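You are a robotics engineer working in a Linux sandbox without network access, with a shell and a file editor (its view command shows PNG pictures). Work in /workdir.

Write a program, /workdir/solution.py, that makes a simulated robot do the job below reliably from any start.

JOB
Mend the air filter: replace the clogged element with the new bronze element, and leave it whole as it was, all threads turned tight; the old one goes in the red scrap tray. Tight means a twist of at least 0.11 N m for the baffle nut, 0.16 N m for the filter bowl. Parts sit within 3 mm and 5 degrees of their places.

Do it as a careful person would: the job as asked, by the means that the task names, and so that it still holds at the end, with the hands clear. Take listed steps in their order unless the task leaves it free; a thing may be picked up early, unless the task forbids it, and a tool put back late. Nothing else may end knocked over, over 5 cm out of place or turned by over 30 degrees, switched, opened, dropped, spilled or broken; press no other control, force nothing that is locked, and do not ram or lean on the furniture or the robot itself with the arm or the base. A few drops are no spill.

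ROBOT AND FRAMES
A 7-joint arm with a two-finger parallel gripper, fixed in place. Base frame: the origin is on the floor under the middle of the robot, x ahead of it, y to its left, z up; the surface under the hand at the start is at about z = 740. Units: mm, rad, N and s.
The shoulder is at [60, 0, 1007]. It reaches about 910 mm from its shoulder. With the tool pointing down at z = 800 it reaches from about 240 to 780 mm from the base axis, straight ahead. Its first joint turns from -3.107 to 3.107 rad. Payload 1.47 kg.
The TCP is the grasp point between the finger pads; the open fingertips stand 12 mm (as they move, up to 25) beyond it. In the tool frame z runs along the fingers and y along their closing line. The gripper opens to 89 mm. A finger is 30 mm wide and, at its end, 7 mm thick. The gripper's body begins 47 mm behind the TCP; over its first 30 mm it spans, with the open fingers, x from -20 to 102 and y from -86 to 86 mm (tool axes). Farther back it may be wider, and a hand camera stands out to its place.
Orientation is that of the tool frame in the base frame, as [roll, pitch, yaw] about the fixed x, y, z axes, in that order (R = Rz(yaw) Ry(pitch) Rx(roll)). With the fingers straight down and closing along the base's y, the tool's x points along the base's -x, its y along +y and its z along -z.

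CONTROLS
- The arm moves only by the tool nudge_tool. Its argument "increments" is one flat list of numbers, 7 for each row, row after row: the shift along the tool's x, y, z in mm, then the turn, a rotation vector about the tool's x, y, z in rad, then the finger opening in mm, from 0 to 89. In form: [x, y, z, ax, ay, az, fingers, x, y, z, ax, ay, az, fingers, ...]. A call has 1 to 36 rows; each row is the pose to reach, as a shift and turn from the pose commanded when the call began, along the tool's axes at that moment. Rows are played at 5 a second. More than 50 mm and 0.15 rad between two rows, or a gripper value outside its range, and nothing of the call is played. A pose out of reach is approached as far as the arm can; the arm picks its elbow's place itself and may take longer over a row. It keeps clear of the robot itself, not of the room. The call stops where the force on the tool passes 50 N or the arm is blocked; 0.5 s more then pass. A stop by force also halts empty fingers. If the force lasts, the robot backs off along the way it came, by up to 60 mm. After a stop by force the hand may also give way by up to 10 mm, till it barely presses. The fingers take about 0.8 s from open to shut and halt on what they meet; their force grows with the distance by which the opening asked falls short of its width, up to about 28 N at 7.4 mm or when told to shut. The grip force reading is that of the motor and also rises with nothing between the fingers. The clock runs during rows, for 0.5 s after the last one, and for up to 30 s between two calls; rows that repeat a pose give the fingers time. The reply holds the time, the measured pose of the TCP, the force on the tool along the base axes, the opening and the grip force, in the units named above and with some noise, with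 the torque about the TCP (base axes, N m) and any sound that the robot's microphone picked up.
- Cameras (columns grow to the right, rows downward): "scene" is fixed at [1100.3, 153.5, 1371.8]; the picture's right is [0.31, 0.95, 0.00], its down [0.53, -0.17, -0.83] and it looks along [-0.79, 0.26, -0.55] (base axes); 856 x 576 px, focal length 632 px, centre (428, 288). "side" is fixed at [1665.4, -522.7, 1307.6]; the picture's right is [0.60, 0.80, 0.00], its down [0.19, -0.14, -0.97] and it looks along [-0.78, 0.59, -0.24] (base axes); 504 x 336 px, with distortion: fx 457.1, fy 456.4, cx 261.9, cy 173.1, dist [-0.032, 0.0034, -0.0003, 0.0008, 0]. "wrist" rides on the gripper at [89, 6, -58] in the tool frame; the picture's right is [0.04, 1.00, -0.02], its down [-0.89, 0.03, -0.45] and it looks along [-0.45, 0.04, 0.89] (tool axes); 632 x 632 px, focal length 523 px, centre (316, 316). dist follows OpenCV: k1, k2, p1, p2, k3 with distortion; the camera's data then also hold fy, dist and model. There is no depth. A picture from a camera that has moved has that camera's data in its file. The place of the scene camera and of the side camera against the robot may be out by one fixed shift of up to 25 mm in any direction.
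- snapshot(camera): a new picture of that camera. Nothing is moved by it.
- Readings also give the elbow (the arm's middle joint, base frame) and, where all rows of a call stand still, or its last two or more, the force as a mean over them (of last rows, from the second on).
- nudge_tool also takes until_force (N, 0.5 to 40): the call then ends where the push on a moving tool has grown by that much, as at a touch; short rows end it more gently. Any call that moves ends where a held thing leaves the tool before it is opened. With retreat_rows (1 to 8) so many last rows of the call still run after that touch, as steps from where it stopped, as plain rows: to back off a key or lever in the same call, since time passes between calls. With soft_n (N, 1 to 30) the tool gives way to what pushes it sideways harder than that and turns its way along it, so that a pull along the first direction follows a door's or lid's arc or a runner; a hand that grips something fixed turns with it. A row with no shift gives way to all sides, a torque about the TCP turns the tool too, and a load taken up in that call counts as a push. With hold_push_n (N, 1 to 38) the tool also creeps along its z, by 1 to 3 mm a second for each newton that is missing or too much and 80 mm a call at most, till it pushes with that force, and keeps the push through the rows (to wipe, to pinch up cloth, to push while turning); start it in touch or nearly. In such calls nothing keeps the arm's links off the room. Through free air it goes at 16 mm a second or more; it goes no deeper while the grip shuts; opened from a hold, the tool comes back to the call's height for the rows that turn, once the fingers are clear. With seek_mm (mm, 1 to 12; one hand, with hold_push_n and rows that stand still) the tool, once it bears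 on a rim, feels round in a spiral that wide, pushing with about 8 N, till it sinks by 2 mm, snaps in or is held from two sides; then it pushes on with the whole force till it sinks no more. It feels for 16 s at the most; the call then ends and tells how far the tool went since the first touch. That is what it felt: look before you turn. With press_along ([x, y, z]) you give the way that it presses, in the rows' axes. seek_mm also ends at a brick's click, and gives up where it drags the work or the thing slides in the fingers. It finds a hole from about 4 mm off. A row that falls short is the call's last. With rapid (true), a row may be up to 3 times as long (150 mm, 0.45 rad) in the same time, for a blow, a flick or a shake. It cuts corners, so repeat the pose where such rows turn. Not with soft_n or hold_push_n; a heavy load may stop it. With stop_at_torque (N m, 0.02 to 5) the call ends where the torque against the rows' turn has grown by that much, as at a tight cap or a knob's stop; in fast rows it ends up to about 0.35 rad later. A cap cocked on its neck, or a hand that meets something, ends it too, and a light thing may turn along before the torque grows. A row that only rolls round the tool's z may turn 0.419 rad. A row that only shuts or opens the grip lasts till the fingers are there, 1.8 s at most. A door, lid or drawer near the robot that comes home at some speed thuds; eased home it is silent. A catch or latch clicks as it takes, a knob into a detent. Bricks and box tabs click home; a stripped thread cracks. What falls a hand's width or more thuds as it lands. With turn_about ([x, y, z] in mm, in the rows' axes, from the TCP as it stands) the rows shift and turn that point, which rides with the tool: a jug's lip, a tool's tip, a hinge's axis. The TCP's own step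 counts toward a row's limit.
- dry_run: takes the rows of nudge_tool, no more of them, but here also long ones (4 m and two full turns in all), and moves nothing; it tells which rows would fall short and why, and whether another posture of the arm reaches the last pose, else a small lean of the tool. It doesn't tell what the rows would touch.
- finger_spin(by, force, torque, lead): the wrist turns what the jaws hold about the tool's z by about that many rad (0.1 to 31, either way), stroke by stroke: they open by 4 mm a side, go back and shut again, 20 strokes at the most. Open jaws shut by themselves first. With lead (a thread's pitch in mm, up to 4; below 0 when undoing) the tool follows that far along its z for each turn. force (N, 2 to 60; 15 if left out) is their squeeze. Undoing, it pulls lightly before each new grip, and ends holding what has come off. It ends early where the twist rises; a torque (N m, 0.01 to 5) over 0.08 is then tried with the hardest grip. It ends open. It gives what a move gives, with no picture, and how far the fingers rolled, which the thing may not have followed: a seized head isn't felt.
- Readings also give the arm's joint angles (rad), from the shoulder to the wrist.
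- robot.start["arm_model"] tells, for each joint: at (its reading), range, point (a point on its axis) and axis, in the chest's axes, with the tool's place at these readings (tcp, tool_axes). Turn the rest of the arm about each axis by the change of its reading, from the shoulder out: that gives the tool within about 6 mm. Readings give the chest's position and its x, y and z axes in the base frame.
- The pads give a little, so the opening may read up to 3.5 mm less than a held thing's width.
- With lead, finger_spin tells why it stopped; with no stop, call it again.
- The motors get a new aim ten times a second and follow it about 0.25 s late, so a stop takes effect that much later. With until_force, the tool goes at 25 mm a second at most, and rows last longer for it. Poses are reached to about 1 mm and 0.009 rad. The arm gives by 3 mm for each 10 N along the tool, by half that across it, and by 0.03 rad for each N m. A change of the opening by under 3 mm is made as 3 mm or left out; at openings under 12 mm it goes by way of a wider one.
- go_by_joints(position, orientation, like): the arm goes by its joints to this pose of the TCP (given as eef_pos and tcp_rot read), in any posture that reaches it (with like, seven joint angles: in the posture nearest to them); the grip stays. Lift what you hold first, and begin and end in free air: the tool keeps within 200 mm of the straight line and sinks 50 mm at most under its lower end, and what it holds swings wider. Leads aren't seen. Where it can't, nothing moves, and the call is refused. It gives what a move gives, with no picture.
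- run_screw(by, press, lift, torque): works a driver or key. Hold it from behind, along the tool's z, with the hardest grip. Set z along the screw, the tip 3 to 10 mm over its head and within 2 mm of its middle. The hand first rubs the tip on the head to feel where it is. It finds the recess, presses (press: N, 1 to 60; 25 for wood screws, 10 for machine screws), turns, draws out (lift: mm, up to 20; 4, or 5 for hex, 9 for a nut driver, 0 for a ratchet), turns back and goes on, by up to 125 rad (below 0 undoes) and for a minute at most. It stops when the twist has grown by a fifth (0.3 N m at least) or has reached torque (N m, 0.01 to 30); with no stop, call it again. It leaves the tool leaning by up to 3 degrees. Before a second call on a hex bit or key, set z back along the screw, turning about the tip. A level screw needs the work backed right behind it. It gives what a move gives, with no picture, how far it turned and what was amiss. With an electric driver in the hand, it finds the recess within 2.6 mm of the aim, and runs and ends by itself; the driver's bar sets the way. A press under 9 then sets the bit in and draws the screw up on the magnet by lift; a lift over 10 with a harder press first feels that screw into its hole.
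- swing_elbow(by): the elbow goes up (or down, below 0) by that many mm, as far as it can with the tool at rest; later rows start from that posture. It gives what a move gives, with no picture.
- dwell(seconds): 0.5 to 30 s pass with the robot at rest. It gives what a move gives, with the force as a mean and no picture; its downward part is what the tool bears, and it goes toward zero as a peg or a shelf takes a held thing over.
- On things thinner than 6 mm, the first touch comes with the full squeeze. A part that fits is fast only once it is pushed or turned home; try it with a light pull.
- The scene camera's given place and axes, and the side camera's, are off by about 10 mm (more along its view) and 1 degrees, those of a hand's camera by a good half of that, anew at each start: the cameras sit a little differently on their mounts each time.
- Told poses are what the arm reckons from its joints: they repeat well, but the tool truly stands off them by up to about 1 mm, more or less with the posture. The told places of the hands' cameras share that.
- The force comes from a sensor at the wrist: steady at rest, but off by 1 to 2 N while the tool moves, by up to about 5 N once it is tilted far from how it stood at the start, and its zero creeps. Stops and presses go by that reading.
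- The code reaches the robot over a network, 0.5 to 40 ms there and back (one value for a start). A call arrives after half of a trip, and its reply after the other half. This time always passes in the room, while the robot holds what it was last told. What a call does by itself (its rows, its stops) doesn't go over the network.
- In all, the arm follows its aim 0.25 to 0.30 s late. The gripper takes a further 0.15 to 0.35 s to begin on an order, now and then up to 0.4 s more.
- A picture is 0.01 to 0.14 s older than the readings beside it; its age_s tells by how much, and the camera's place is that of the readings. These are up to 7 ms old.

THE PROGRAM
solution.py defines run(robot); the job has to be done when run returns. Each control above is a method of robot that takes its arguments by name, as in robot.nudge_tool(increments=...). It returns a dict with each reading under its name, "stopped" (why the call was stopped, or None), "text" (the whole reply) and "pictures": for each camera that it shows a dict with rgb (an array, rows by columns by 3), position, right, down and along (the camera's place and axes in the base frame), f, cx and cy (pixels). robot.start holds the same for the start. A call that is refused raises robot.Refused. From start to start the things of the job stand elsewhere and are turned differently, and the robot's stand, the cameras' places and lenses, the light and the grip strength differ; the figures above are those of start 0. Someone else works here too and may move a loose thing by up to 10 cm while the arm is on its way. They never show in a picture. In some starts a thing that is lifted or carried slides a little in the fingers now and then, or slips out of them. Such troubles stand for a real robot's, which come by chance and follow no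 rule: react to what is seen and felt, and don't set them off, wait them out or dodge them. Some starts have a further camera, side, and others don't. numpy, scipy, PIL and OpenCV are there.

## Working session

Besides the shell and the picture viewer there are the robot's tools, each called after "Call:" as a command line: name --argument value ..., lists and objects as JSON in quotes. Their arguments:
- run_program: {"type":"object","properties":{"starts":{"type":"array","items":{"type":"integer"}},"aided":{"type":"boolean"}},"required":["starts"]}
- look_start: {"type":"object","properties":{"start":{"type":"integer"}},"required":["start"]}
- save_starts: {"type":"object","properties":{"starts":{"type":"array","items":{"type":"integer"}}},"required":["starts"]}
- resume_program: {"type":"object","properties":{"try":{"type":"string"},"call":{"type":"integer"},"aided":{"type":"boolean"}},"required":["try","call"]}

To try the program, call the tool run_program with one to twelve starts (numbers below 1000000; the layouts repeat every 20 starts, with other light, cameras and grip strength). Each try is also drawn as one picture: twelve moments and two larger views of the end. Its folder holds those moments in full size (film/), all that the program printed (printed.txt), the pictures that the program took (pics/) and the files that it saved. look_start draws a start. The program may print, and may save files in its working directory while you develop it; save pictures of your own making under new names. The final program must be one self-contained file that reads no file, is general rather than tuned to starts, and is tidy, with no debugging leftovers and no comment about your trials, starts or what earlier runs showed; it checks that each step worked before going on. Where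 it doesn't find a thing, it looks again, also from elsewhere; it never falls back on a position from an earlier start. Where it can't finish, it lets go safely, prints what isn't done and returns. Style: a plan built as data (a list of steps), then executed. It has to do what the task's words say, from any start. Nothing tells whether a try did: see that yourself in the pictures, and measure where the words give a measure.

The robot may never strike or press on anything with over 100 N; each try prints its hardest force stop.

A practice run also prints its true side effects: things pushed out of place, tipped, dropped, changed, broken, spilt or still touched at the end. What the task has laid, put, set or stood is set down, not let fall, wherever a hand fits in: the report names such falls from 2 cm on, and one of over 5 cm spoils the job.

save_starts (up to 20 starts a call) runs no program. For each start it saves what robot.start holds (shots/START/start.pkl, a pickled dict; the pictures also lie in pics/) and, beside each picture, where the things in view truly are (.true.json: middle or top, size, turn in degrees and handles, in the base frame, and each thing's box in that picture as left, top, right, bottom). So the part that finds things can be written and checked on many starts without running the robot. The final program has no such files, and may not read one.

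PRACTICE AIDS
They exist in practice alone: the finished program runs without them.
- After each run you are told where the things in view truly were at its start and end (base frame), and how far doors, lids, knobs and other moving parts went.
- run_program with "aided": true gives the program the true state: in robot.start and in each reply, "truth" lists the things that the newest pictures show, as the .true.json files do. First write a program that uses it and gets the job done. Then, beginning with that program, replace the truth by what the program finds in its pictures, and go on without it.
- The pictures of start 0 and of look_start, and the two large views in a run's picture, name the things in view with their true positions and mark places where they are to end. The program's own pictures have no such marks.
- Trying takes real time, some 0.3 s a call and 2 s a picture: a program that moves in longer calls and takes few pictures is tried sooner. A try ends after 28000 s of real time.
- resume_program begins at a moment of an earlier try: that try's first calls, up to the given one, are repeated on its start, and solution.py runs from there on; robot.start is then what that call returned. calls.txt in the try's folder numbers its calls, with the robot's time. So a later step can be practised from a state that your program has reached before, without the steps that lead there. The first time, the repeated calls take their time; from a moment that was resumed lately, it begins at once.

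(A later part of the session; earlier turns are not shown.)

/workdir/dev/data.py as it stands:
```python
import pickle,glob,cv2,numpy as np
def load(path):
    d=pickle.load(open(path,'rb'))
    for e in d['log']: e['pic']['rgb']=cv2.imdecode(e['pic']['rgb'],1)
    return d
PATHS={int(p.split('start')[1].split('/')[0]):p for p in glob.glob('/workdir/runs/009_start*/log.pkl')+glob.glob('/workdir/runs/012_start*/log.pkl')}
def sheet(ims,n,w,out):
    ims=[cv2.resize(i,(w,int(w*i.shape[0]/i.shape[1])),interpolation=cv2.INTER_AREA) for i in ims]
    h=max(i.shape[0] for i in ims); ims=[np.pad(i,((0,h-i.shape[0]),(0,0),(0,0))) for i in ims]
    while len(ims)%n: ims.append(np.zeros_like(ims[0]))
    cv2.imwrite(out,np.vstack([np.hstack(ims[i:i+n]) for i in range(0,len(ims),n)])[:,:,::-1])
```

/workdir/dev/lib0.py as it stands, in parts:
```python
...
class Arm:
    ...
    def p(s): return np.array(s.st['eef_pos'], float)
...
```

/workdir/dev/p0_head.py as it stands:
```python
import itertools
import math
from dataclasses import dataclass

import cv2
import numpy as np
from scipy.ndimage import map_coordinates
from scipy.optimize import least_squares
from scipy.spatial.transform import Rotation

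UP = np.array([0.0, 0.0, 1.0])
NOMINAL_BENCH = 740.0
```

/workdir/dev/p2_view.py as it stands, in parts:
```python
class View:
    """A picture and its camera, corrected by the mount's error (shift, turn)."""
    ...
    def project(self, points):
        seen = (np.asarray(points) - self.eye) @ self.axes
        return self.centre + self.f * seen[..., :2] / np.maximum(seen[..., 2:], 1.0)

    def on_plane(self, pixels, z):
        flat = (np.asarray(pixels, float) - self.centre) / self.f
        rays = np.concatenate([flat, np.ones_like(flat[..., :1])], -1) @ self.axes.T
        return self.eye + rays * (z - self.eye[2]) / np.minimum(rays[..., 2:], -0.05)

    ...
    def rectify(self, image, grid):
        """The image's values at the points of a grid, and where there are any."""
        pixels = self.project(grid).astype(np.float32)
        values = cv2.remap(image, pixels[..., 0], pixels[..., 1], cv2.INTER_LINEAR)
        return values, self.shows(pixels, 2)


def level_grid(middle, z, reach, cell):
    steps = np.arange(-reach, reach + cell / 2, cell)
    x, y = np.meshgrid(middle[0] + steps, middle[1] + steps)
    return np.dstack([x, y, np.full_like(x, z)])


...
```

View /workdir/tmp/a.png

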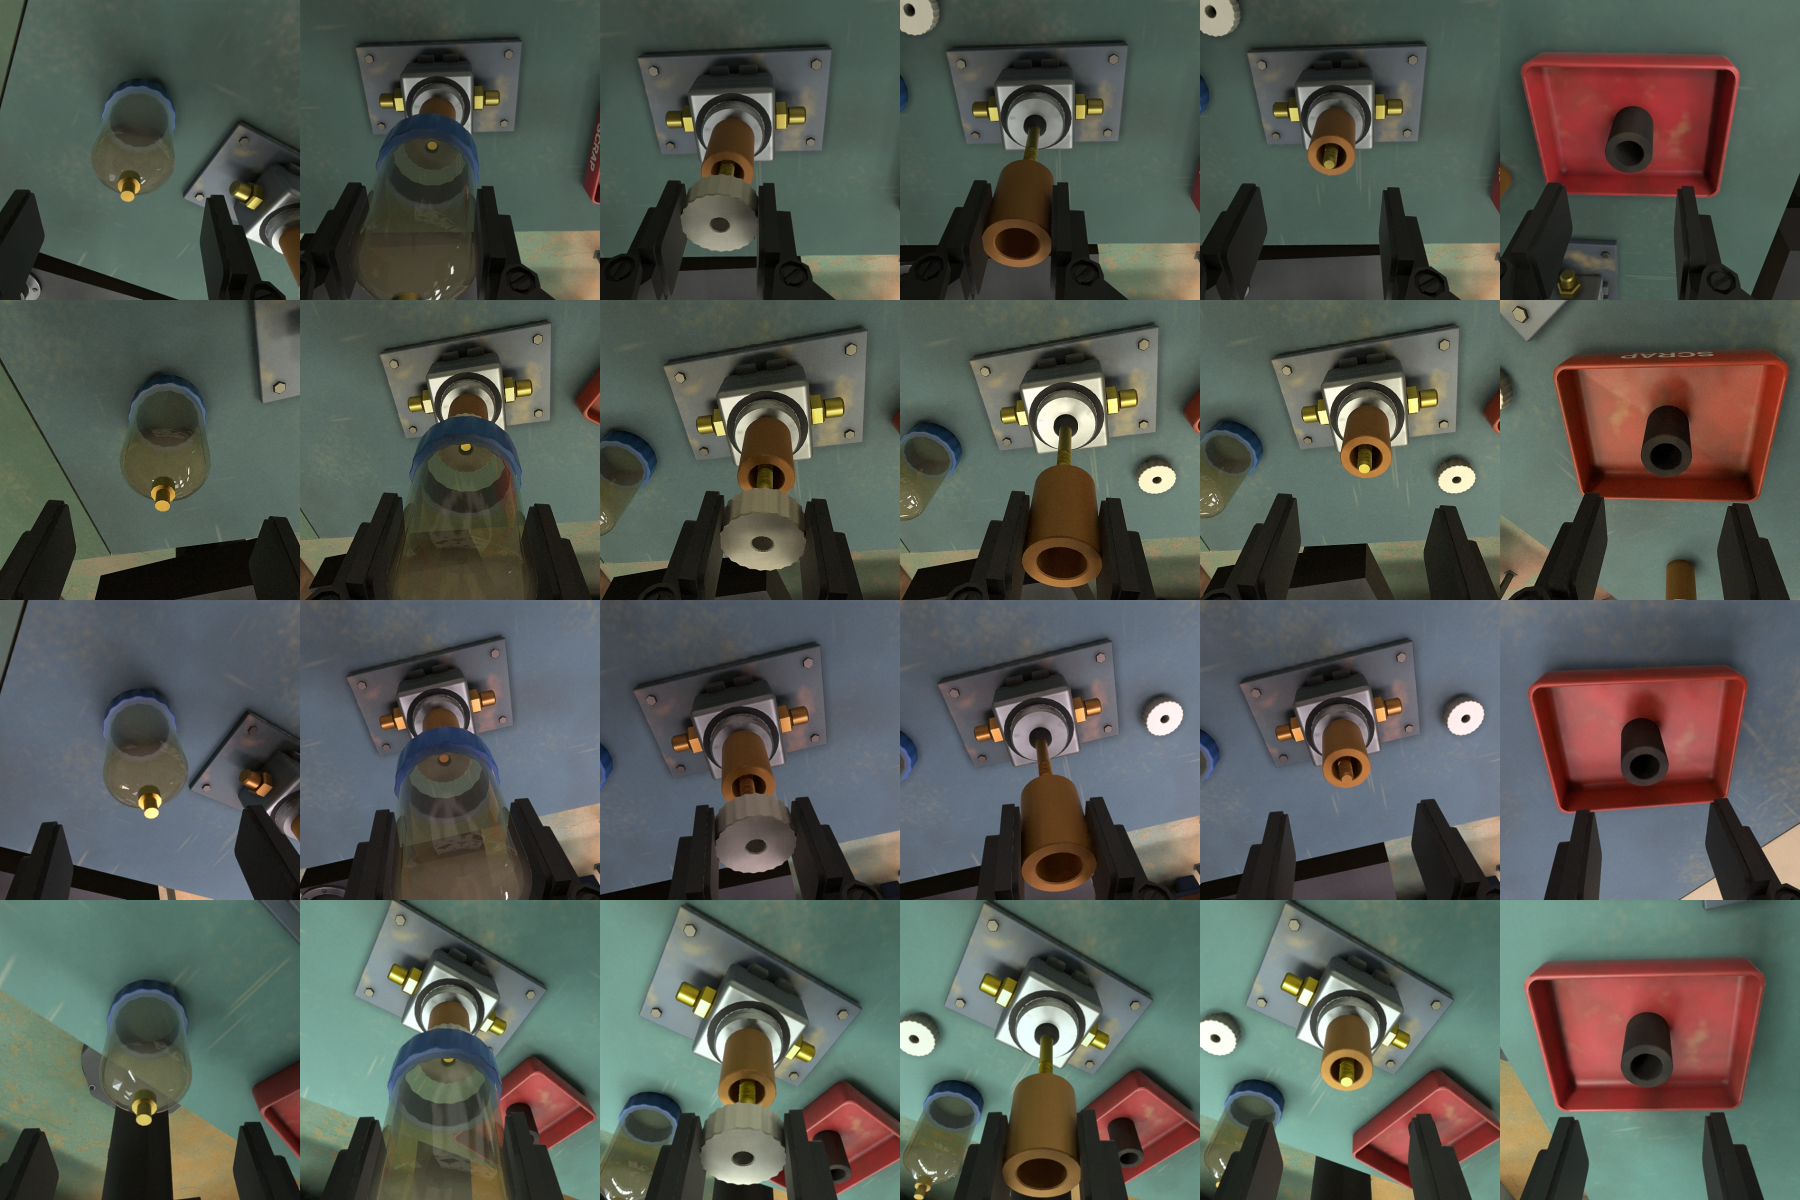

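```bash
cd /workdir/dev
cat > p1_parts.py <<'EOF'


@dataclass(frozen=True)
class Part:
    """A round part. Heights run from its foot, but for seat: its foot over the bench when fitted."""
    name: str
    pieces: tuple        # cylinders: (colour, radius, from, to, bore radius)
    seat: float
    grip: float          # where the TCP goes to hold it from above
    width: float         # between the pads
    lead: float = 0.0    # pitch of its thread
    travel: float = 0.0  # from the start of the thread to its seat
    tight: float = 0.0   # the twist that the job asks for, N m
    twist: float = 0.0   # the twist that is applied, N m

    @property
    def radius(self):
        return self.pieces[0][1]

    @property
    def height(self):
        return self.pieces[-1][3]


BOWL = Part("filter bowl", (("blue", 28.5, 0, 16, 0), (None, 25.7, 16, 72, 0),
                            ("brass", 6.5, 88, 96, 0), ("brass", 4, 96, 106, 0)),
            seat=49, grip=68, width=51.5, lead=2.0, travel=4.7, tight=0.16, twist=0.28)
NUT = Part("baffle nut", (("white", 17, 0, 14, 4.3),),
           seat=100, grip=26, width=34, lead=1.25, travel=7.5, tight=0.11, twist=0.2)
OLD = Part("clogged element", (("dark", 14.7, 0, 42, 9.5),), seat=58, grip=44, width=29)
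NEW = Part("bronze element", (("bronze", 14.7, 0, 42, 9.5),), seat=58, grip=44, width=29)
EOF
cat > p3_vision.py <<'EOF'


def unit(v):
    return v / np.maximum(np.linalg.norm(v, axis=-1, keepdims=True), 1e-9)


def ramp(values, none, full):
    return np.clip((values - none) / (full - none), 0, 1)


class Sight(View):
    """A view with its edges, and with its colours judged against the bench's."""

    def __init__(self, picture, mount, bench_colour):
        super().__init__(picture, mount)
        rgb = cv2.GaussianBlur(self.rgb.astype(np.float32), (0, 0), 1.0)
        tone = np.log((rgb + 4) / (np.float32(bench_colour) + 4))
        light, red, blue = tone[..., 1], tone[..., 0] - tone[..., 1], tone[..., 2] - tone[..., 1]
        yellow = ramp(-blue - 0.6 * red, -0.05, 0.1)
        brass = yellow * ramp(blue, -0.28, -0.45)
        self.colours = {
            "blue": ramp(blue - red, 0.22, 0.4) * ramp(blue, 0.06, 0.16),
            "brass": brass,
            "bronze": brass * ramp(red, 0.3, 0.42),
            "red": ramp(red, 0.45, 0.6) * (1 - yellow),
            "white": ramp(light, 0.25, 0.5) * ramp(blue, -0.42, -0.3)
            * ramp(red, 0.52, 0.42) * ramp(red, 0.04, 0.12),
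            "dark": ramp(light, -0.3, -0.5) * ramp(red, 0.1, 0.2) * ramp(red, 0.75, 0.55) * (1 - brass),
            "bench": ramp(abs(red), 0.2, 0.12) * ramp(abs(blue), 0.22, 0.14) * ramp(abs(light), 0.55, 0.4),
        }
        dx, dy = (cv2.Sobel(tone, cv2.CV_32F, *d, scale=1 / 8) for d in ((1, 0), (0, 1)))
        self.slopes = np.dstack([(dx * dx).sum(2), (dx * dy).sum(2), (dy * dy).sum(2)])

    def colour_at(self, colour, points):
        return self.rectify(self.colours[colour], points)

    def edge_at(self, points, tangents):
        """How clearly an edge runs through each point along its tangent, from 0 to 1."""
        slopes, shown = self.rectify(self.slopes, points)
        xx, xy, yy = np.moveaxis(slopes, -1, 0)
        u, v = np.moveaxis(unit(self.project(points + tangents) - self.project(points)), -1, 0)
        lengthwise = np.maximum(xx * u * u + 2 * xy * u * v + yy * v * v, 0)
        step = np.maximum(np.sqrt(np.maximum(xx + yy - lengthwise, 0)) - np.sqrt(lengthwise), 0)
        return step / (step + 0.06), shown

    def blobs(self, colour, z, least, most):
        """Outlines of one colour, largest first, that cover least to most mm² at height z."""
        mask = cv2.morphologyEx((self.colours[colour] > 0.5).astype(np.uint8),
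                                cv2.MORPH_OPEN, np.ones((2, 2), np.uint8))
        found = []
        for contour in cv2.findContours(mask, cv2.RETR_EXTERNAL, cv2.CHAIN_APPROX_SIMPLE)[0]:
            pixels = cv2.convexHull(contour)[:, 0]
            area = cv2.contourArea(self.on_plane(pixels, z)[:, :2].astype(np.float32))
            if least < area < most:
                found.append((area, pixels))
        return [pixels for _, pixels in sorted(found, key=lambda b: -b[0])]


def mean_shown(values, shown):
    """The mean over each row's visible points; a row that is mostly hidden counts for less."""
    return (values * shown).sum(1) / np.maximum(shown.sum(1), 0.6 * shown.shape[1])


def likeness(part, sight, foot, axis):
    """How well the part's edges and colours match the sight, for each of many poses."""
    foot, axis = foot[:, None], axis[:, None]
    height = ((sight.eye - foot) * axis).sum(-1, keepdims=True)
    aside = sight.eye - foot - height * axis
    near = unit(aside)
    across = np.cross(axis, near)
    distance = np.linalg.norm(aside, axis=-1, keepdims=True)

    def spread(count, start=-1.0, stop=1.0):
        return np.linspace(start, stop, count)[None, :, None]

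    def ring(radius, z, angles):
        cos, sin = np.cos(angles), np.sin(angles)
        return foot + axis * z + radius * (cos * near + sin * across), cos * across - sin * near

    lines, tints = [], []
    for colour, radius, low, high, bore in part.pieces:
        count = int(np.clip(1.5 * radius, 10, 24))
        flank = np.arccos(np.minimum(radius / distance, 0.95))
        facing = np.where(height > high, high, low)
        end_on = (height > high) | (height < low)
        circle = spread(count, -3, 3)
        for side in (-flank, flank):
            points = ring(radius, spread(int((high - low) / 5) + 1, low + 2, high - 2), side)[0]
            lines.append((points, np.broadcast_to(axis, points.shape)))
        if colour is None:
            continue
        lines.append(ring(radius, low + high - facing, flank * spread(count)))
        lines.append(ring(radius, facing, np.where(end_on & (colour != "blue"), circle, flank * spread(count))))
        skin = [ring(radius, low + (high - low) * k, 0.85 * flank * spread(7))[0] for k in (0.25, 0.75)]
        if bore:
            lines.append(ring(bore, facing, circle))
            skin.append(ring((radius + bore) / 2, facing, circle)[0])
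        tints.append(mean_shown(*sight.colour_at(colour, np.concatenate(skin, 1))))
    edges = mean_shown(*sight.edge_at(*(np.concatenate(c, 1) for c in zip(*lines))))
    return edges, np.average(tints, axis=0, weights=[2, 0.5, 0.5][:len(tints)])


def optimise(score, start, spread, count=700):
    """The best parameters within about the spread of the start, by a narrowing random search."""
    random = np.random.default_rng(0)
    spread = np.array(spread, float)
    tries = start + spread * random.uniform(-1, 1, (3 * count, len(spread)))
    for _ in range(9):
        best = tries[np.argsort(-score(tries))[:count // 25]]
        spread = spread * 0.55
        steps = 0.25 * spread * random.normal(size=(count // 2, len(spread)))
        mixes = best[random.integers(len(best), size=(3, count // 2))]
        tries = np.r_[best, mixes[0] + 0.4 * (mixes[1] - mixes[2]) + steps]
    return tries[np.argmax(score(tries))]


@dataclass
class Pose:
    foot: np.ndarray
    axis: np.ndarray
    edges: float = 0.0
    tint: float = 0.0

    @property
    def score(self):
        return self.edges + 0.4 * self.tint

    @property
    def tilt(self):
        return math.acos(np.clip(self.axis[2], -1, 1))


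def fit(part, sights, family, spread):
    """The pose that matches the sights best; family turns rows of parameters into poses."""
    def match(rows):
        return np.mean([likeness(part, s, *family(rows)) for s in sights], axis=0)

    best = optimise(lambda rows: [1, 0.4] @ match(rows), 0, spread)[None]
    foot, axis = family(best)
    return Pose(foot[0], axis[0], *match(best)[:, 0])


def fit_standing(part, sights, foot, spread, rise=0):
    return fit(part, sights, lambda x: (foot + x, np.tile(UP, (len(x), 1))), [spread, spread, rise])


def fit_held(part, sight, tcp, tool):
    """The pose of a part in the jaws, where it can slide along the pads and pivot between them."""
    def family(x):
        axis = np.c_[np.sin(x[:, 2]), 0 * x[:, 2], -np.cos(x[:, 2])]
        return tcp + (np.c_[x[:, 0], 0 * x[:, 0], 15 + x[:, 1]] - axis * (part.grip - 15)) @ tool.T, axis @ tool.T

    return fit(part, [sight], family, [8, 10, 0.3])
EOF
cat > t_fit.py <<'EOF'
from data import *
import time,sys
exec(''.join(open(f).read() for f in ('p0_head.py','p1_parts.py','p2_view.py','p3_vision.py')))
M=pickle.load(open('mounts.pkl','rb'))
PARTS={p.name:p for p in (BOWL,NUT,OLD,NEW)}
def bench_colour(d):
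    px=[]
    for e in d['log'][:4]:
        v=View(e['pic']); c,ok=v.rectify(v.rgb,level_grid(d['F'],d['T'],170,5)); px.append(c[ok])
    return np.median(np.concatenate(px),0)
def draw(s,part,pose,zoom=None):
    im=cv2.resize(s.rgb,None,fx=3,fy=3,interpolation=cv2.INTER_CUBIC); pts=[]
    old=s.edge_at
    def spy(p,t): pts.append(s.project(p)[0]); return old(p,t)
    s.edge_at=spy; likeness(part,s,pose.foot[None],pose.axis[None]); s.edge_at=old
    P=pts[0]*3+1
    for u in P: cv2.circle(im,(int(u[0]),int(u[1])),2,(0,255,0),-1)
    c=(P.min(0)+P.max(0))/2; r=np.ptp(P,axis=0).max()*0.62
    return cv2.getRectSubPix(im,(int(2*r),int(2*r)),tuple(map(float,c)))
if __name__=='__main__':
  res={}; ims=[]
  for s in sorted(PATHS):
    d=load(PATHS[s]); T=d['T']; bc=bench_colour(d)
    for e in d['log']:
        k=e['tag'].split(' ')[0]; n=[p for p in PARTS if e['tag'].endswith(p)]
        if not n or k not in ('above','over'): continue
        part=PARTS[n[0]]; S=Sight(e['pic'],M[s],bc); t=e['known'][n[0]]; foot=np.array([*t['centre'][:2],t['foot_top_z'][0]],float)
        t0=time.time()
        if k=='above': po=fit_standing(part,[S],foot+[3,-4,0],10); err=[*(po.foot-foot),0]
        else: po=fit_held(part,S,e['p'],e['R']); err=[*(e['R'].T@(po.foot-foot)),math.degrees(math.asin(po.axis@e['R'][:,0]))]
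        res.setdefault((k,n[0]),[]).append([*err,po.edges,po.tint,time.time()-t0])
        if s==int(sys.argv[1]) and len(res[(k,n[0])])>len([1 for i in ims if 0]) : ims.append(draw(S,part,po))
  np.set_printoptions(precision=2,suppress=True,linewidth=170)
  for k,v in res.items(): v=np.array(v); print(k,len(v),'\n  mean',v.mean(0),'max',abs(v[:,:4]).max(0),'min',v[:,4:6].min(0))
  sheet(ims,5,360,'../tmp/a.png')
EOF
python3 t_fit.py 6
```

```text
('over', 'filter bowl') 26 
  mean [ 0.04  0.13  0.3  -2.76  0.57  0.55  0.18] max [ 4.29  1.42 11.63  6.39] min [0.46 0.38]
('above', 'filter bowl') 26 
  mean [-0.26 -0.29  0.    0.    0.5   0.77  0.18] max [2.01 1.45 0.   0.  ] min [0.45 0.68]
('over', 'baffle nut') 26 
  mean [ 0.29  0.19 -0.39  1.32  0.62  0.12  0.11] max [3.49 1.32 1.98 3.36] min [0.45 0.  ]
('above', 'baffle nut') 26 
  mean [ 0.05 -0.09  0.    0.    0.67  0.61  0.11] max [1.37 1.52 0.   0.  ] min [0.57 0.26]
('over', 'clogged element') 13 
  mean [-1.08  0.15  1.58 -0.71  0.72  0.98  0.11] max [3.99 1.24 7.76 4.24] min [0.53 0.93]
('above', 'clogged element') 13 
  mean [-0.09 -0.05  0.    0.    0.85  0.81  0.11] max [1.16 1.97 0.   0.  ] min [0.78 0.65]
('above', 'bronze element') 13 
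  mean [-0.1  -0.16  0.    0.    0.79  0.89  0.11] max [1.62 1.46 0.   0.  ] min [0.73 0.77]
('over', 'bronze element') 13 
  mean [-1.21  0.14  1.44 -0.57  0.72  0.93  0.11] max [7.19 1.31 9.61 5.52] min [0.55 0.83]
```

View /workdir/tmp/a.png

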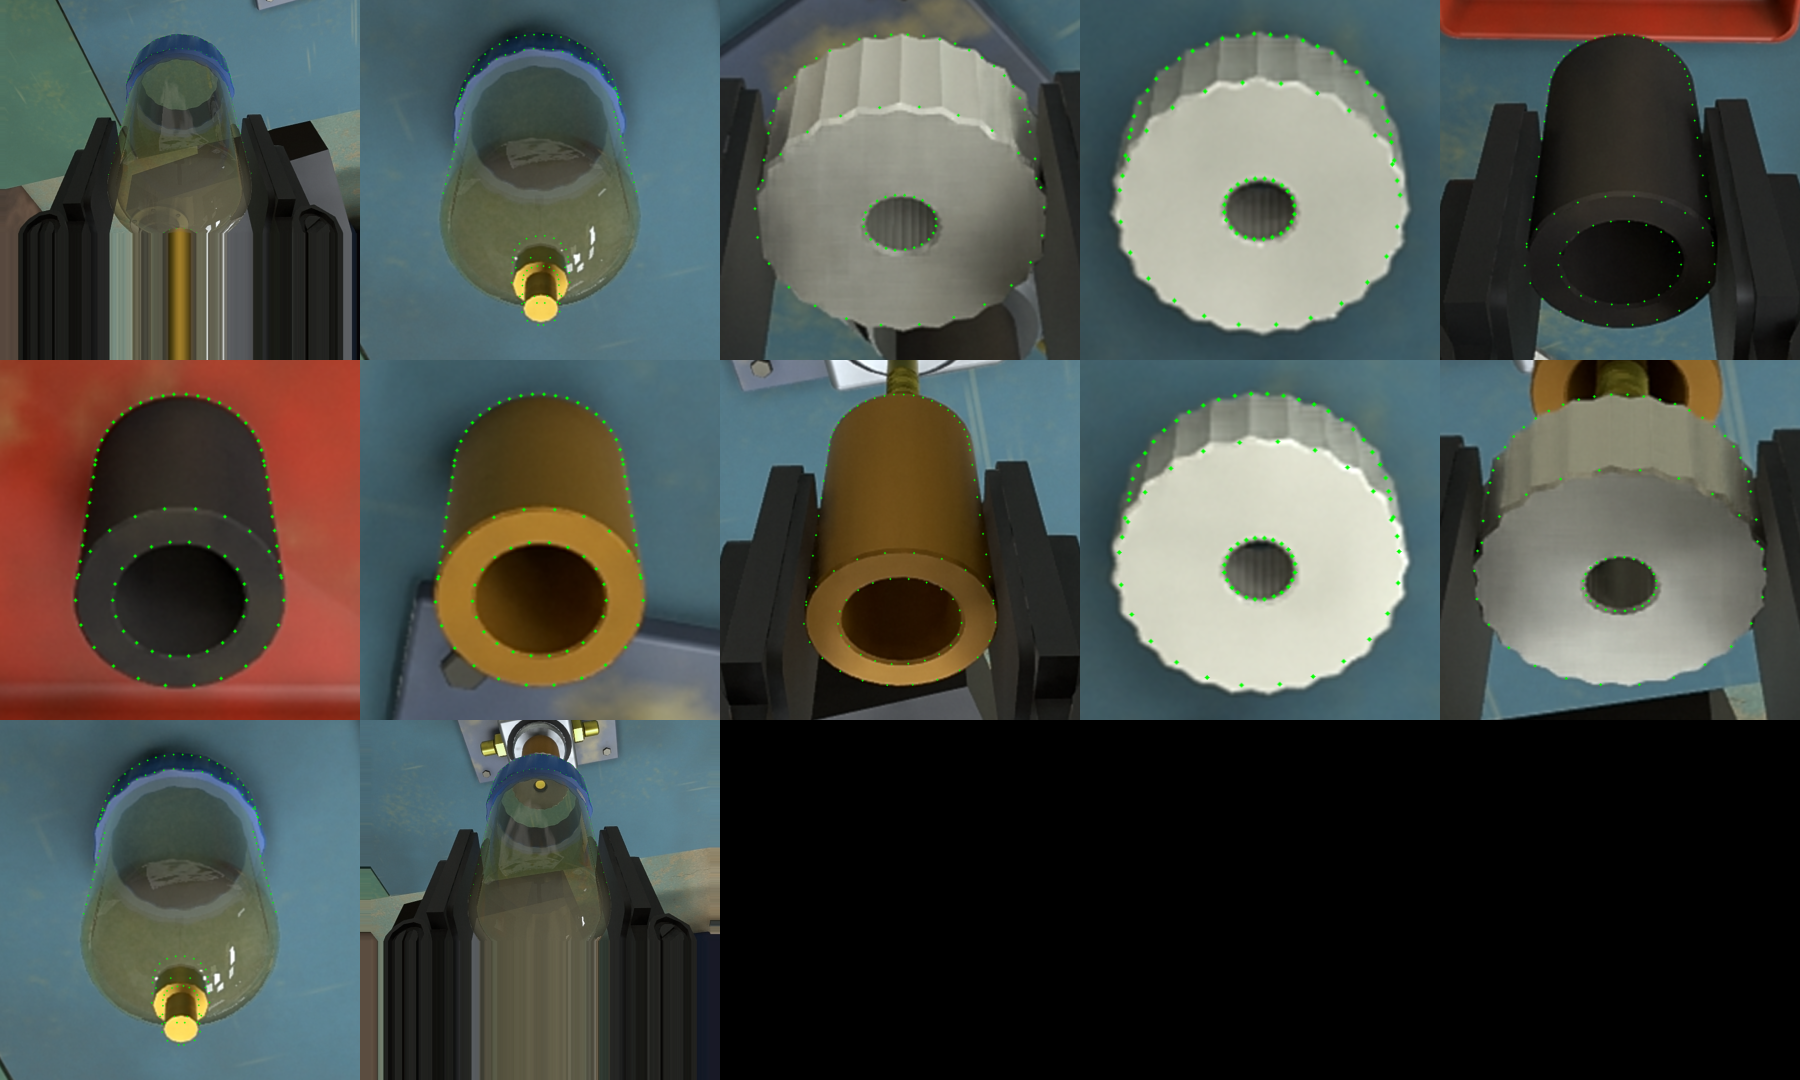

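```bash
cd /workdir; ls dev runs; for f in dev/p0_head.py dev/p1_parts.py dev/p2_view.py dev/p3_vision.py; do echo "#### $f"; cat $f; done
```

```text
dev:
data.py
e1.py
e2.py
e3.py
e4.py
e5.py
e6.py
e7.py
e8.py
lib0.py
mont.py
mounts.pkl
p0_head.py
p1_parts.py
p2_view.py
p3_vision.py
t_cal.py
t_col.py
t_fit.py

runs:
002_start0
003_start0
004_start0
005_start0
006_start0
007_start0
008_start0
009_start1
009_start2
009_start3
009_start4
009_start5
009_start6
010_start3
011_start3
012_start10
012_start11
012_start12
012_start13
012_start14
012_start7
012_start8
012_start9
#### dev/p0_head.py
import itertools
import math
from dataclasses import dataclass

import cv2
import numpy as np
from scipy.ndimage import map_coordinates
from scipy.optimize import least_squares
from scipy.spatial.transform import Rotation

UP = np.array([0.0, 0.0, 1.0])
NOMINAL_BENCH = 740.0
#### dev/p1_parts.py


@dataclass(frozen=True)
class Part:
    """A round part. Heights run from its foot, but for seat: its foot over the bench when fitted."""
    name: str
    pieces: tuple        # cylinders: (colour, radius, from, to, bore radius)
    seat: float
    grip: float          # where the TCP goes to hold it from above
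    width: float         # between the pads
    lead: float = 0.0    # pitch of its thread
    travel: float = 0.0  # from the start of the thread to its seat
    tight: float = 0.0   # the twist that the job asks for, N m
    twist: float = 0.0   # the twist that is applied, N m

    @property
    def radius(self):
        return self.pieces[0][1]

    @property
    def height(self):
        return self.pieces[-1][3]


BOWL = Part("filter bowl", (("blue", 28.5, 0, 16, 0), (None, 25.7, 16, 72, 0),
                            ("brass", 6.5, 88, 96, 0), ("brass", 4, 96, 106, 0)),
            seat=49, grip=68, width=51.5, lead=2.0, travel=4.7, tight=0.16, twist=0.28)
NUT = Part("baffle nut", (("white", 17, 0, 14, 4.3),),
           seat=100, grip=26, width=34, lead=1.25, travel=7.5, tight=0.11, twist=0.2)
OLD = Part("clogged element", (("dark", 14.7, 0, 42, 9.5),), seat=58, grip=44, width=29)
NEW = Part("bronze element", (("bronze", 14.7, 0, 42, 9.5),), seat=58, grip=44, width=29)
#### dev/p2_view.py


class View:
    """A picture and its camera, corrected by the mount's error (shift, turn)."""

    def __init__(self, picture, mount=np.zeros(6)):
        self.picture = picture
        self.rgb = np.asarray(picture["rgb"])
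        self.f = picture["f"]
        self.centre = np.array([picture["cx"], picture["cy"]]) - 0.5
        axes = np.column_stack([picture[k] for k in ("right", "down", "along")])
        self.eye = np.asarray(picture["position"]) + axes @ mount[:3]
        self.axes = axes @ Rotation.from_rotvec(mount[3:]).as_matrix()

    def project(self, points):
        seen = (np.asarray(points) - self.eye) @ self.axes
        return self.centre + self.f * seen[..., :2] / np.maximum(seen[..., 2:], 1.0)

    def on_plane(self, pixels, z):
        flat = (np.asarray(pixels, float) - self.centre) / self.f
        rays = np.concatenate([flat, np.ones_like(flat[..., :1])], -1) @ self.axes.T
        return self.eye + rays * (z - self.eye[2]) / np.minimum(rays[..., 2:], -0.05)

    def shows(self, pixels, margin=0):
        size = np.array(self.rgb.shape[1::-1])
        return ((pixels >= margin) & (pixels <= size - 1 - margin)).all(-1)

    def rectify(self, image, grid):
        """The image's values at the points of a grid, and where there are any."""
        pixels = self.project(grid).astype(np.float32)
        values = cv2.remap(image, pixels[..., 0], pixels[..., 1], cv2.INTER_LINEAR)
        return values, self.shows(pixels, 2)


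def level_grid(middle, z, reach, cell):
    steps = np.arange(-reach, reach + cell / 2, cell)
    x, y = np.meshgrid(middle[0] + steps, middle[1] + steps)
    return np.dstack([x, y, np.full_like(x, z)])


def texture_matches(views, middle, z, search):
    """Spots of the bench's wear that two views share: (view, view, pixels, pixels)."""
    grid, half = level_grid(middle, z, 280, 0.8), 24
    maps = []
    for view in views:
        red = np.log(view.rgb[..., 0].astype(np.float32) + 10)
        flat, valid = view.rectify(red, grid)
        smooth = cv2.GaussianBlur(flat, (0, 0), 7)
        detail = np.clip(cv2.GaussianBlur(flat, (0, 0), 1) - smooth, -0.15, 0.15)
        valid = cv2.erode(valid.astype(np.uint8), np.ones((2 * half + 9,) * 2, np.uint8))
        maps.append((detail, valid))
    matches, edge = [], half + search
    spots = range(edge, len(grid) - edge, 30)
    for i, j in itertools.combinations(range(len(views)), 2):
        (one, valid_one), (two, valid_two) = maps[i], maps[j]
        pairs = []
        for r, c in itertools.product(spots, spots):
            if not (valid_one[r, c] and valid_two[r, c]):
                continue
            score = cv2.matchTemplate(two[r - edge:r + edge + 1, c - edge:c + edge + 1],
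                                      one[r - half:r + half + 1, c - half:c + half + 1],
                                      cv2.TM_CCOEFF_NORMED)
            _, best, _, (u, v) = cv2.minMaxLoc(score)
            if best < 0.6 or not (0 < u < 2 * search and 0 < v < 2 * search):
                continue
            around = np.array([score[v, u - 1:u + 2], score[v - 1:v + 2, u]])
            bend = 2 * best - around[:, 0] - around[:, 2]
            if bend.min() > 0.02:
                shift = np.array([u, v]) - search + (around[:, 2] - around[:, 0]) / (2 * bend)
                pairs.append([grid[r, c], grid[r, c] + [*(0.8 * shift), 0]])
        if pairs:
            pairs = np.array(pairs)
            matches.append((i, j, views[i].project(pairs[:, 0]), views[j].project(pairs[:, 1])))
    return matches


def calibrate(pictures, middle):
    """The hand camera's mount error and the bench's height, from how its wear lines up.

    Upright views cannot tell a higher camera from a lower bench; a touch settles that later.
    """
    spread = np.array([5, 5, 0.01, 0.01, 0.01, 15])
    level = View(pictures[0]).axes.T[:, :2]

    def unpack(x):
        x = x * spread
        return np.r_[level @ x[:2], x[2:5]], NOMINAL_BENCH + x[5]

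    def gaps(x):
        mount, z = unpack(x)
        views = [View(p, mount) for p in pictures]
        return np.concatenate([views[j].project(views[i].on_plane(a, z)) - b
                               for i, j, a, b in matches])

    best = np.zeros(6)
    for search, scales in ((36, (20, 6, 2)), (6, (1, 0.6))):
        mount, z = unpack(best)
        matches = texture_matches([View(p, mount) for p in pictures], middle, z, search)
        if not matches:
            return mount, z, 0
        for scale in scales:
            best = least_squares(lambda x: np.r_[gaps(x).ravel(), 0.5 * x], best,
                                 loss="cauchy", f_scale=scale).x
    return *unpack(best), int((np.linalg.norm(gaps(best), axis=1) < 1.5).sum())
#### dev/p3_vision.py


def unit(v):
    return v / np.maximum(np.linalg.norm(v, axis=-1, keepdims=True), 1e-9)


def ramp(values, none, full):
    return np.clip((values - none) / (full - none), 0, 1)


class Sight(View):
    """A view with its edges, and with its colours judged against the bench's."""

    def __init__(self, picture, mount, bench_colour):
        super().__init__(picture, mount)
        rgb = cv2.GaussianBlur(self.rgb.astype(np.float32), (0, 0), 1.0)
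        tone = np.log((rgb + 4) / (np.float32(bench_colour) + 4))
        light, red, blue = tone[..., 1], tone[..., 0] - tone[..., 1], tone[..., 2] - tone[..., 1]
        yellow = ramp(-blue - 0.6 * red, -0.05, 0.1)
        brass = yellow * ramp(blue, -0.28, -0.45)
        self.colours = {
            "blue": ramp(blue - red, 0.22, 0.4) * ramp(blue, 0.06, 0.16),
            "brass": brass,
            "bronze": brass * ramp(red, 0.3, 0.42),
            "red": ramp(red, 0.45, 0.6) * (1 - yellow),
            "white": ramp(light, 0.25, 0.5) * ramp(blue, -0.42, -0.3)
            * ramp(red, 0.52, 0.42) * ramp(red, 0.04, 0.12),
            "dark": ramp(light, -0.3, -0.5) * ramp(red, 0.1, 0.2) * ramp(red, 0.75, 0.55) * (1 - brass),
            "bench": ramp(abs(red), 0.2, 0.12) * ramp(abs(blue), 0.22, 0.14) * ramp(abs(light), 0.55, 0.4),
        }
        dx, dy = (cv2.Sobel(tone, cv2.CV_32F, *d, scale=1 / 8) for d in ((1, 0), (0, 1)))
        self.slopes = np.dstack([(dx * dx).sum(2), (dx * dy).sum(2), (dy * dy).sum(2)])

    def colour_at(self, colour, points):
        return self.rectify(self.colours[colour], points)

    def edge_at(self, points, tangents):
        """How clearly an edge runs through each point along its tangent, from 0 to 1."""
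        slopes, shown = self.rectify(self.slopes, points)
        xx, xy, yy = np.moveaxis(slopes, -1, 0)
        u, v = np.moveaxis(unit(self.project(points + tangents) - self.project(points)), -1, 0)
        lengthwise = np.maximum(xx * u * u + 2 * xy * u * v + yy * v * v, 0)
        step = np.maximum(np.sqrt(np.maximum(xx + yy - lengthwise, 0)) - np.sqrt(lengthwise), 0)
        return step / (step + 0.06), shown

    def blobs(self, colour, z, least, most):
        """Outlines of one colour, largest first, that cover least to most mm² at height z."""
        mask = cv2.morphologyEx((self.colours[colour] > 0.5).astype(np.uint8),
                                cv2.MORPH_OPEN, np.ones((2, 2), np.uint8))
        found = []
        for contour in cv2.findContours(mask, cv2.RETR_EXTERNAL, cv2.CHAIN_APPROX_SIMPLE)[0]:
            pixels = cv2.convexHull(contour)[:, 0]
            area = cv2.contourArea(self.on_plane(pixels, z)[:, :2].astype(np.float32))
            if least < area < most:
                found.append((area, pixels))
        return [pixels for _, pixels in sorted(found, key=lambda b: -b[0])]


def mean_shown(values, shown):
    """The mean over each row's visible points; a row that is mostly hidden counts for less."""
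    return (values * shown).sum(1) / np.maximum(shown.sum(1), 0.6 * shown.shape[1])


def likeness(part, sight, foot, axis):
    """How well the part's edges and colours match the sight, for each of many poses."""
    foot, axis = foot[:, None], axis[:, None]
    height = ((sight.eye - foot) * axis).sum(-1, keepdims=True)
    aside = sight.eye - foot - height * axis
    near = unit(aside)
    across = np.cross(axis, near)
    distance = np.linalg.norm(aside, axis=-1, keepdims=True)

    def spread(count, start=-1.0, stop=1.0):
        return np.linspace(start, stop, count)[None, :, None]

    def ring(radius, z, angles):
        cos, sin = np.cos(angles), np.sin(angles)
        return foot + axis * z + radius * (cos * near + sin * across), cos * across - sin * near

    lines, tints = [], []
    for colour, radius, low, high, bore in part.pieces:
        count = int(np.clip(1.5 * radius, 10, 24))
        flank = np.arccos(np.minimum(radius / distance, 0.95))
        facing = np.where(height > high, high, low)
        end_on = (height > high) | (height < low)
        circle = spread(count, -3, 3)
        for side in (-flank, flank):
            points = ring(radius, spread(int((high - low) / 5) + 1, low + 2, high - 2), side)[0]
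            lines.append((points, np.broadcast_to(axis, points.shape)))
        if colour is None:
            continue
        lines.append(ring(radius, low + high - facing, flank * spread(count)))
        lines.append(ring(radius, facing, np.where(end_on & (colour != "blue"), circle, flank * spread(count))))
        skin = [ring(radius, low + (high - low) * k, 0.85 * flank * spread(7))[0] for k in (0.25, 0.75)]
        if bore:
            lines.append(ring(bore, facing, circle))
            skin.append(ring((radius + bore) / 2, facing, circle)[0])
        tints.append(mean_shown(*sight.colour_at(colour, np.concatenate(skin, 1))))
    edges = mean_shown(*sight.edge_at(*(np.concatenate(c, 1) for c in zip(*lines))))
    return edges, np.average(tints, axis=0, weights=[2, 0.5, 0.5][:len(tints)])


def optimise(score, start, spread, count=700):
    """The best parameters within about the spread of the start, by a narrowing random search."""
    random = np.random.default_rng(0)
    spread = np.array(spread, float)
    tries = start + spread * random.uniform(-1, 1, (3 * count, len(spread)))
    for _ in range(9):
        best = tries[np.argsort(-score(tries))[:count // 25]]
        spread = spread * 0.55
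        steps = 0.25 * spread * random.normal(size=(count // 2, len(spread)))
        mixes = best[random.integers(len(best), size=(3, count // 2))]
        tries = np.r_[best, mixes[0] + 0.4 * (mixes[1] - mixes[2]) + steps]
    return tries[np.argmax(score(tries))]


@dataclass
class Pose:
    foot: np.ndarray
    axis: np.ndarray
    edges: float = 0.0
    tint: float = 0.0

    @property
    def score(self):
        return self.edges + 0.4 * self.tint

    @property
    def tilt(self):
        return math.acos(np.clip(self.axis[2], -1, 1))


def fit(part, sights, family, spread):
    """The pose that matches the sights best; family turns rows of parameters into poses."""
    def match(rows):
        return np.mean([likeness(part, s, *family(rows)) for s in sights], axis=0)

    best = optimise(lambda rows: [1, 0.4] @ match(rows), 0, spread)[None]
    foot, axis = family(best)
    return Pose(foot[0], axis[0], *match(best)[:, 0])


def fit_standing(part, sights, foot, spread, rise=0):
    return fit(part, sights, lambda x: (foot + x, np.tile(UP, (len(x), 1))), [spread, spread, rise])


def fit_held(part, sight, tcp, tool):
    """The pose of a part in the jaws, where it can slide along the pads and pivot between them."""
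    def family(x):
        axis = np.c_[np.sin(x[:, 2]), 0 * x[:, 2], -np.cos(x[:, 2])]
        return tcp + (np.c_[x[:, 0], 0 * x[:, 0], 15 + x[:, 1]] - axis * (part.grip - 15)) @ tool.T, axis @ tool.T

    return fit(part, [sight], family, [8, 10, 0.3])
```

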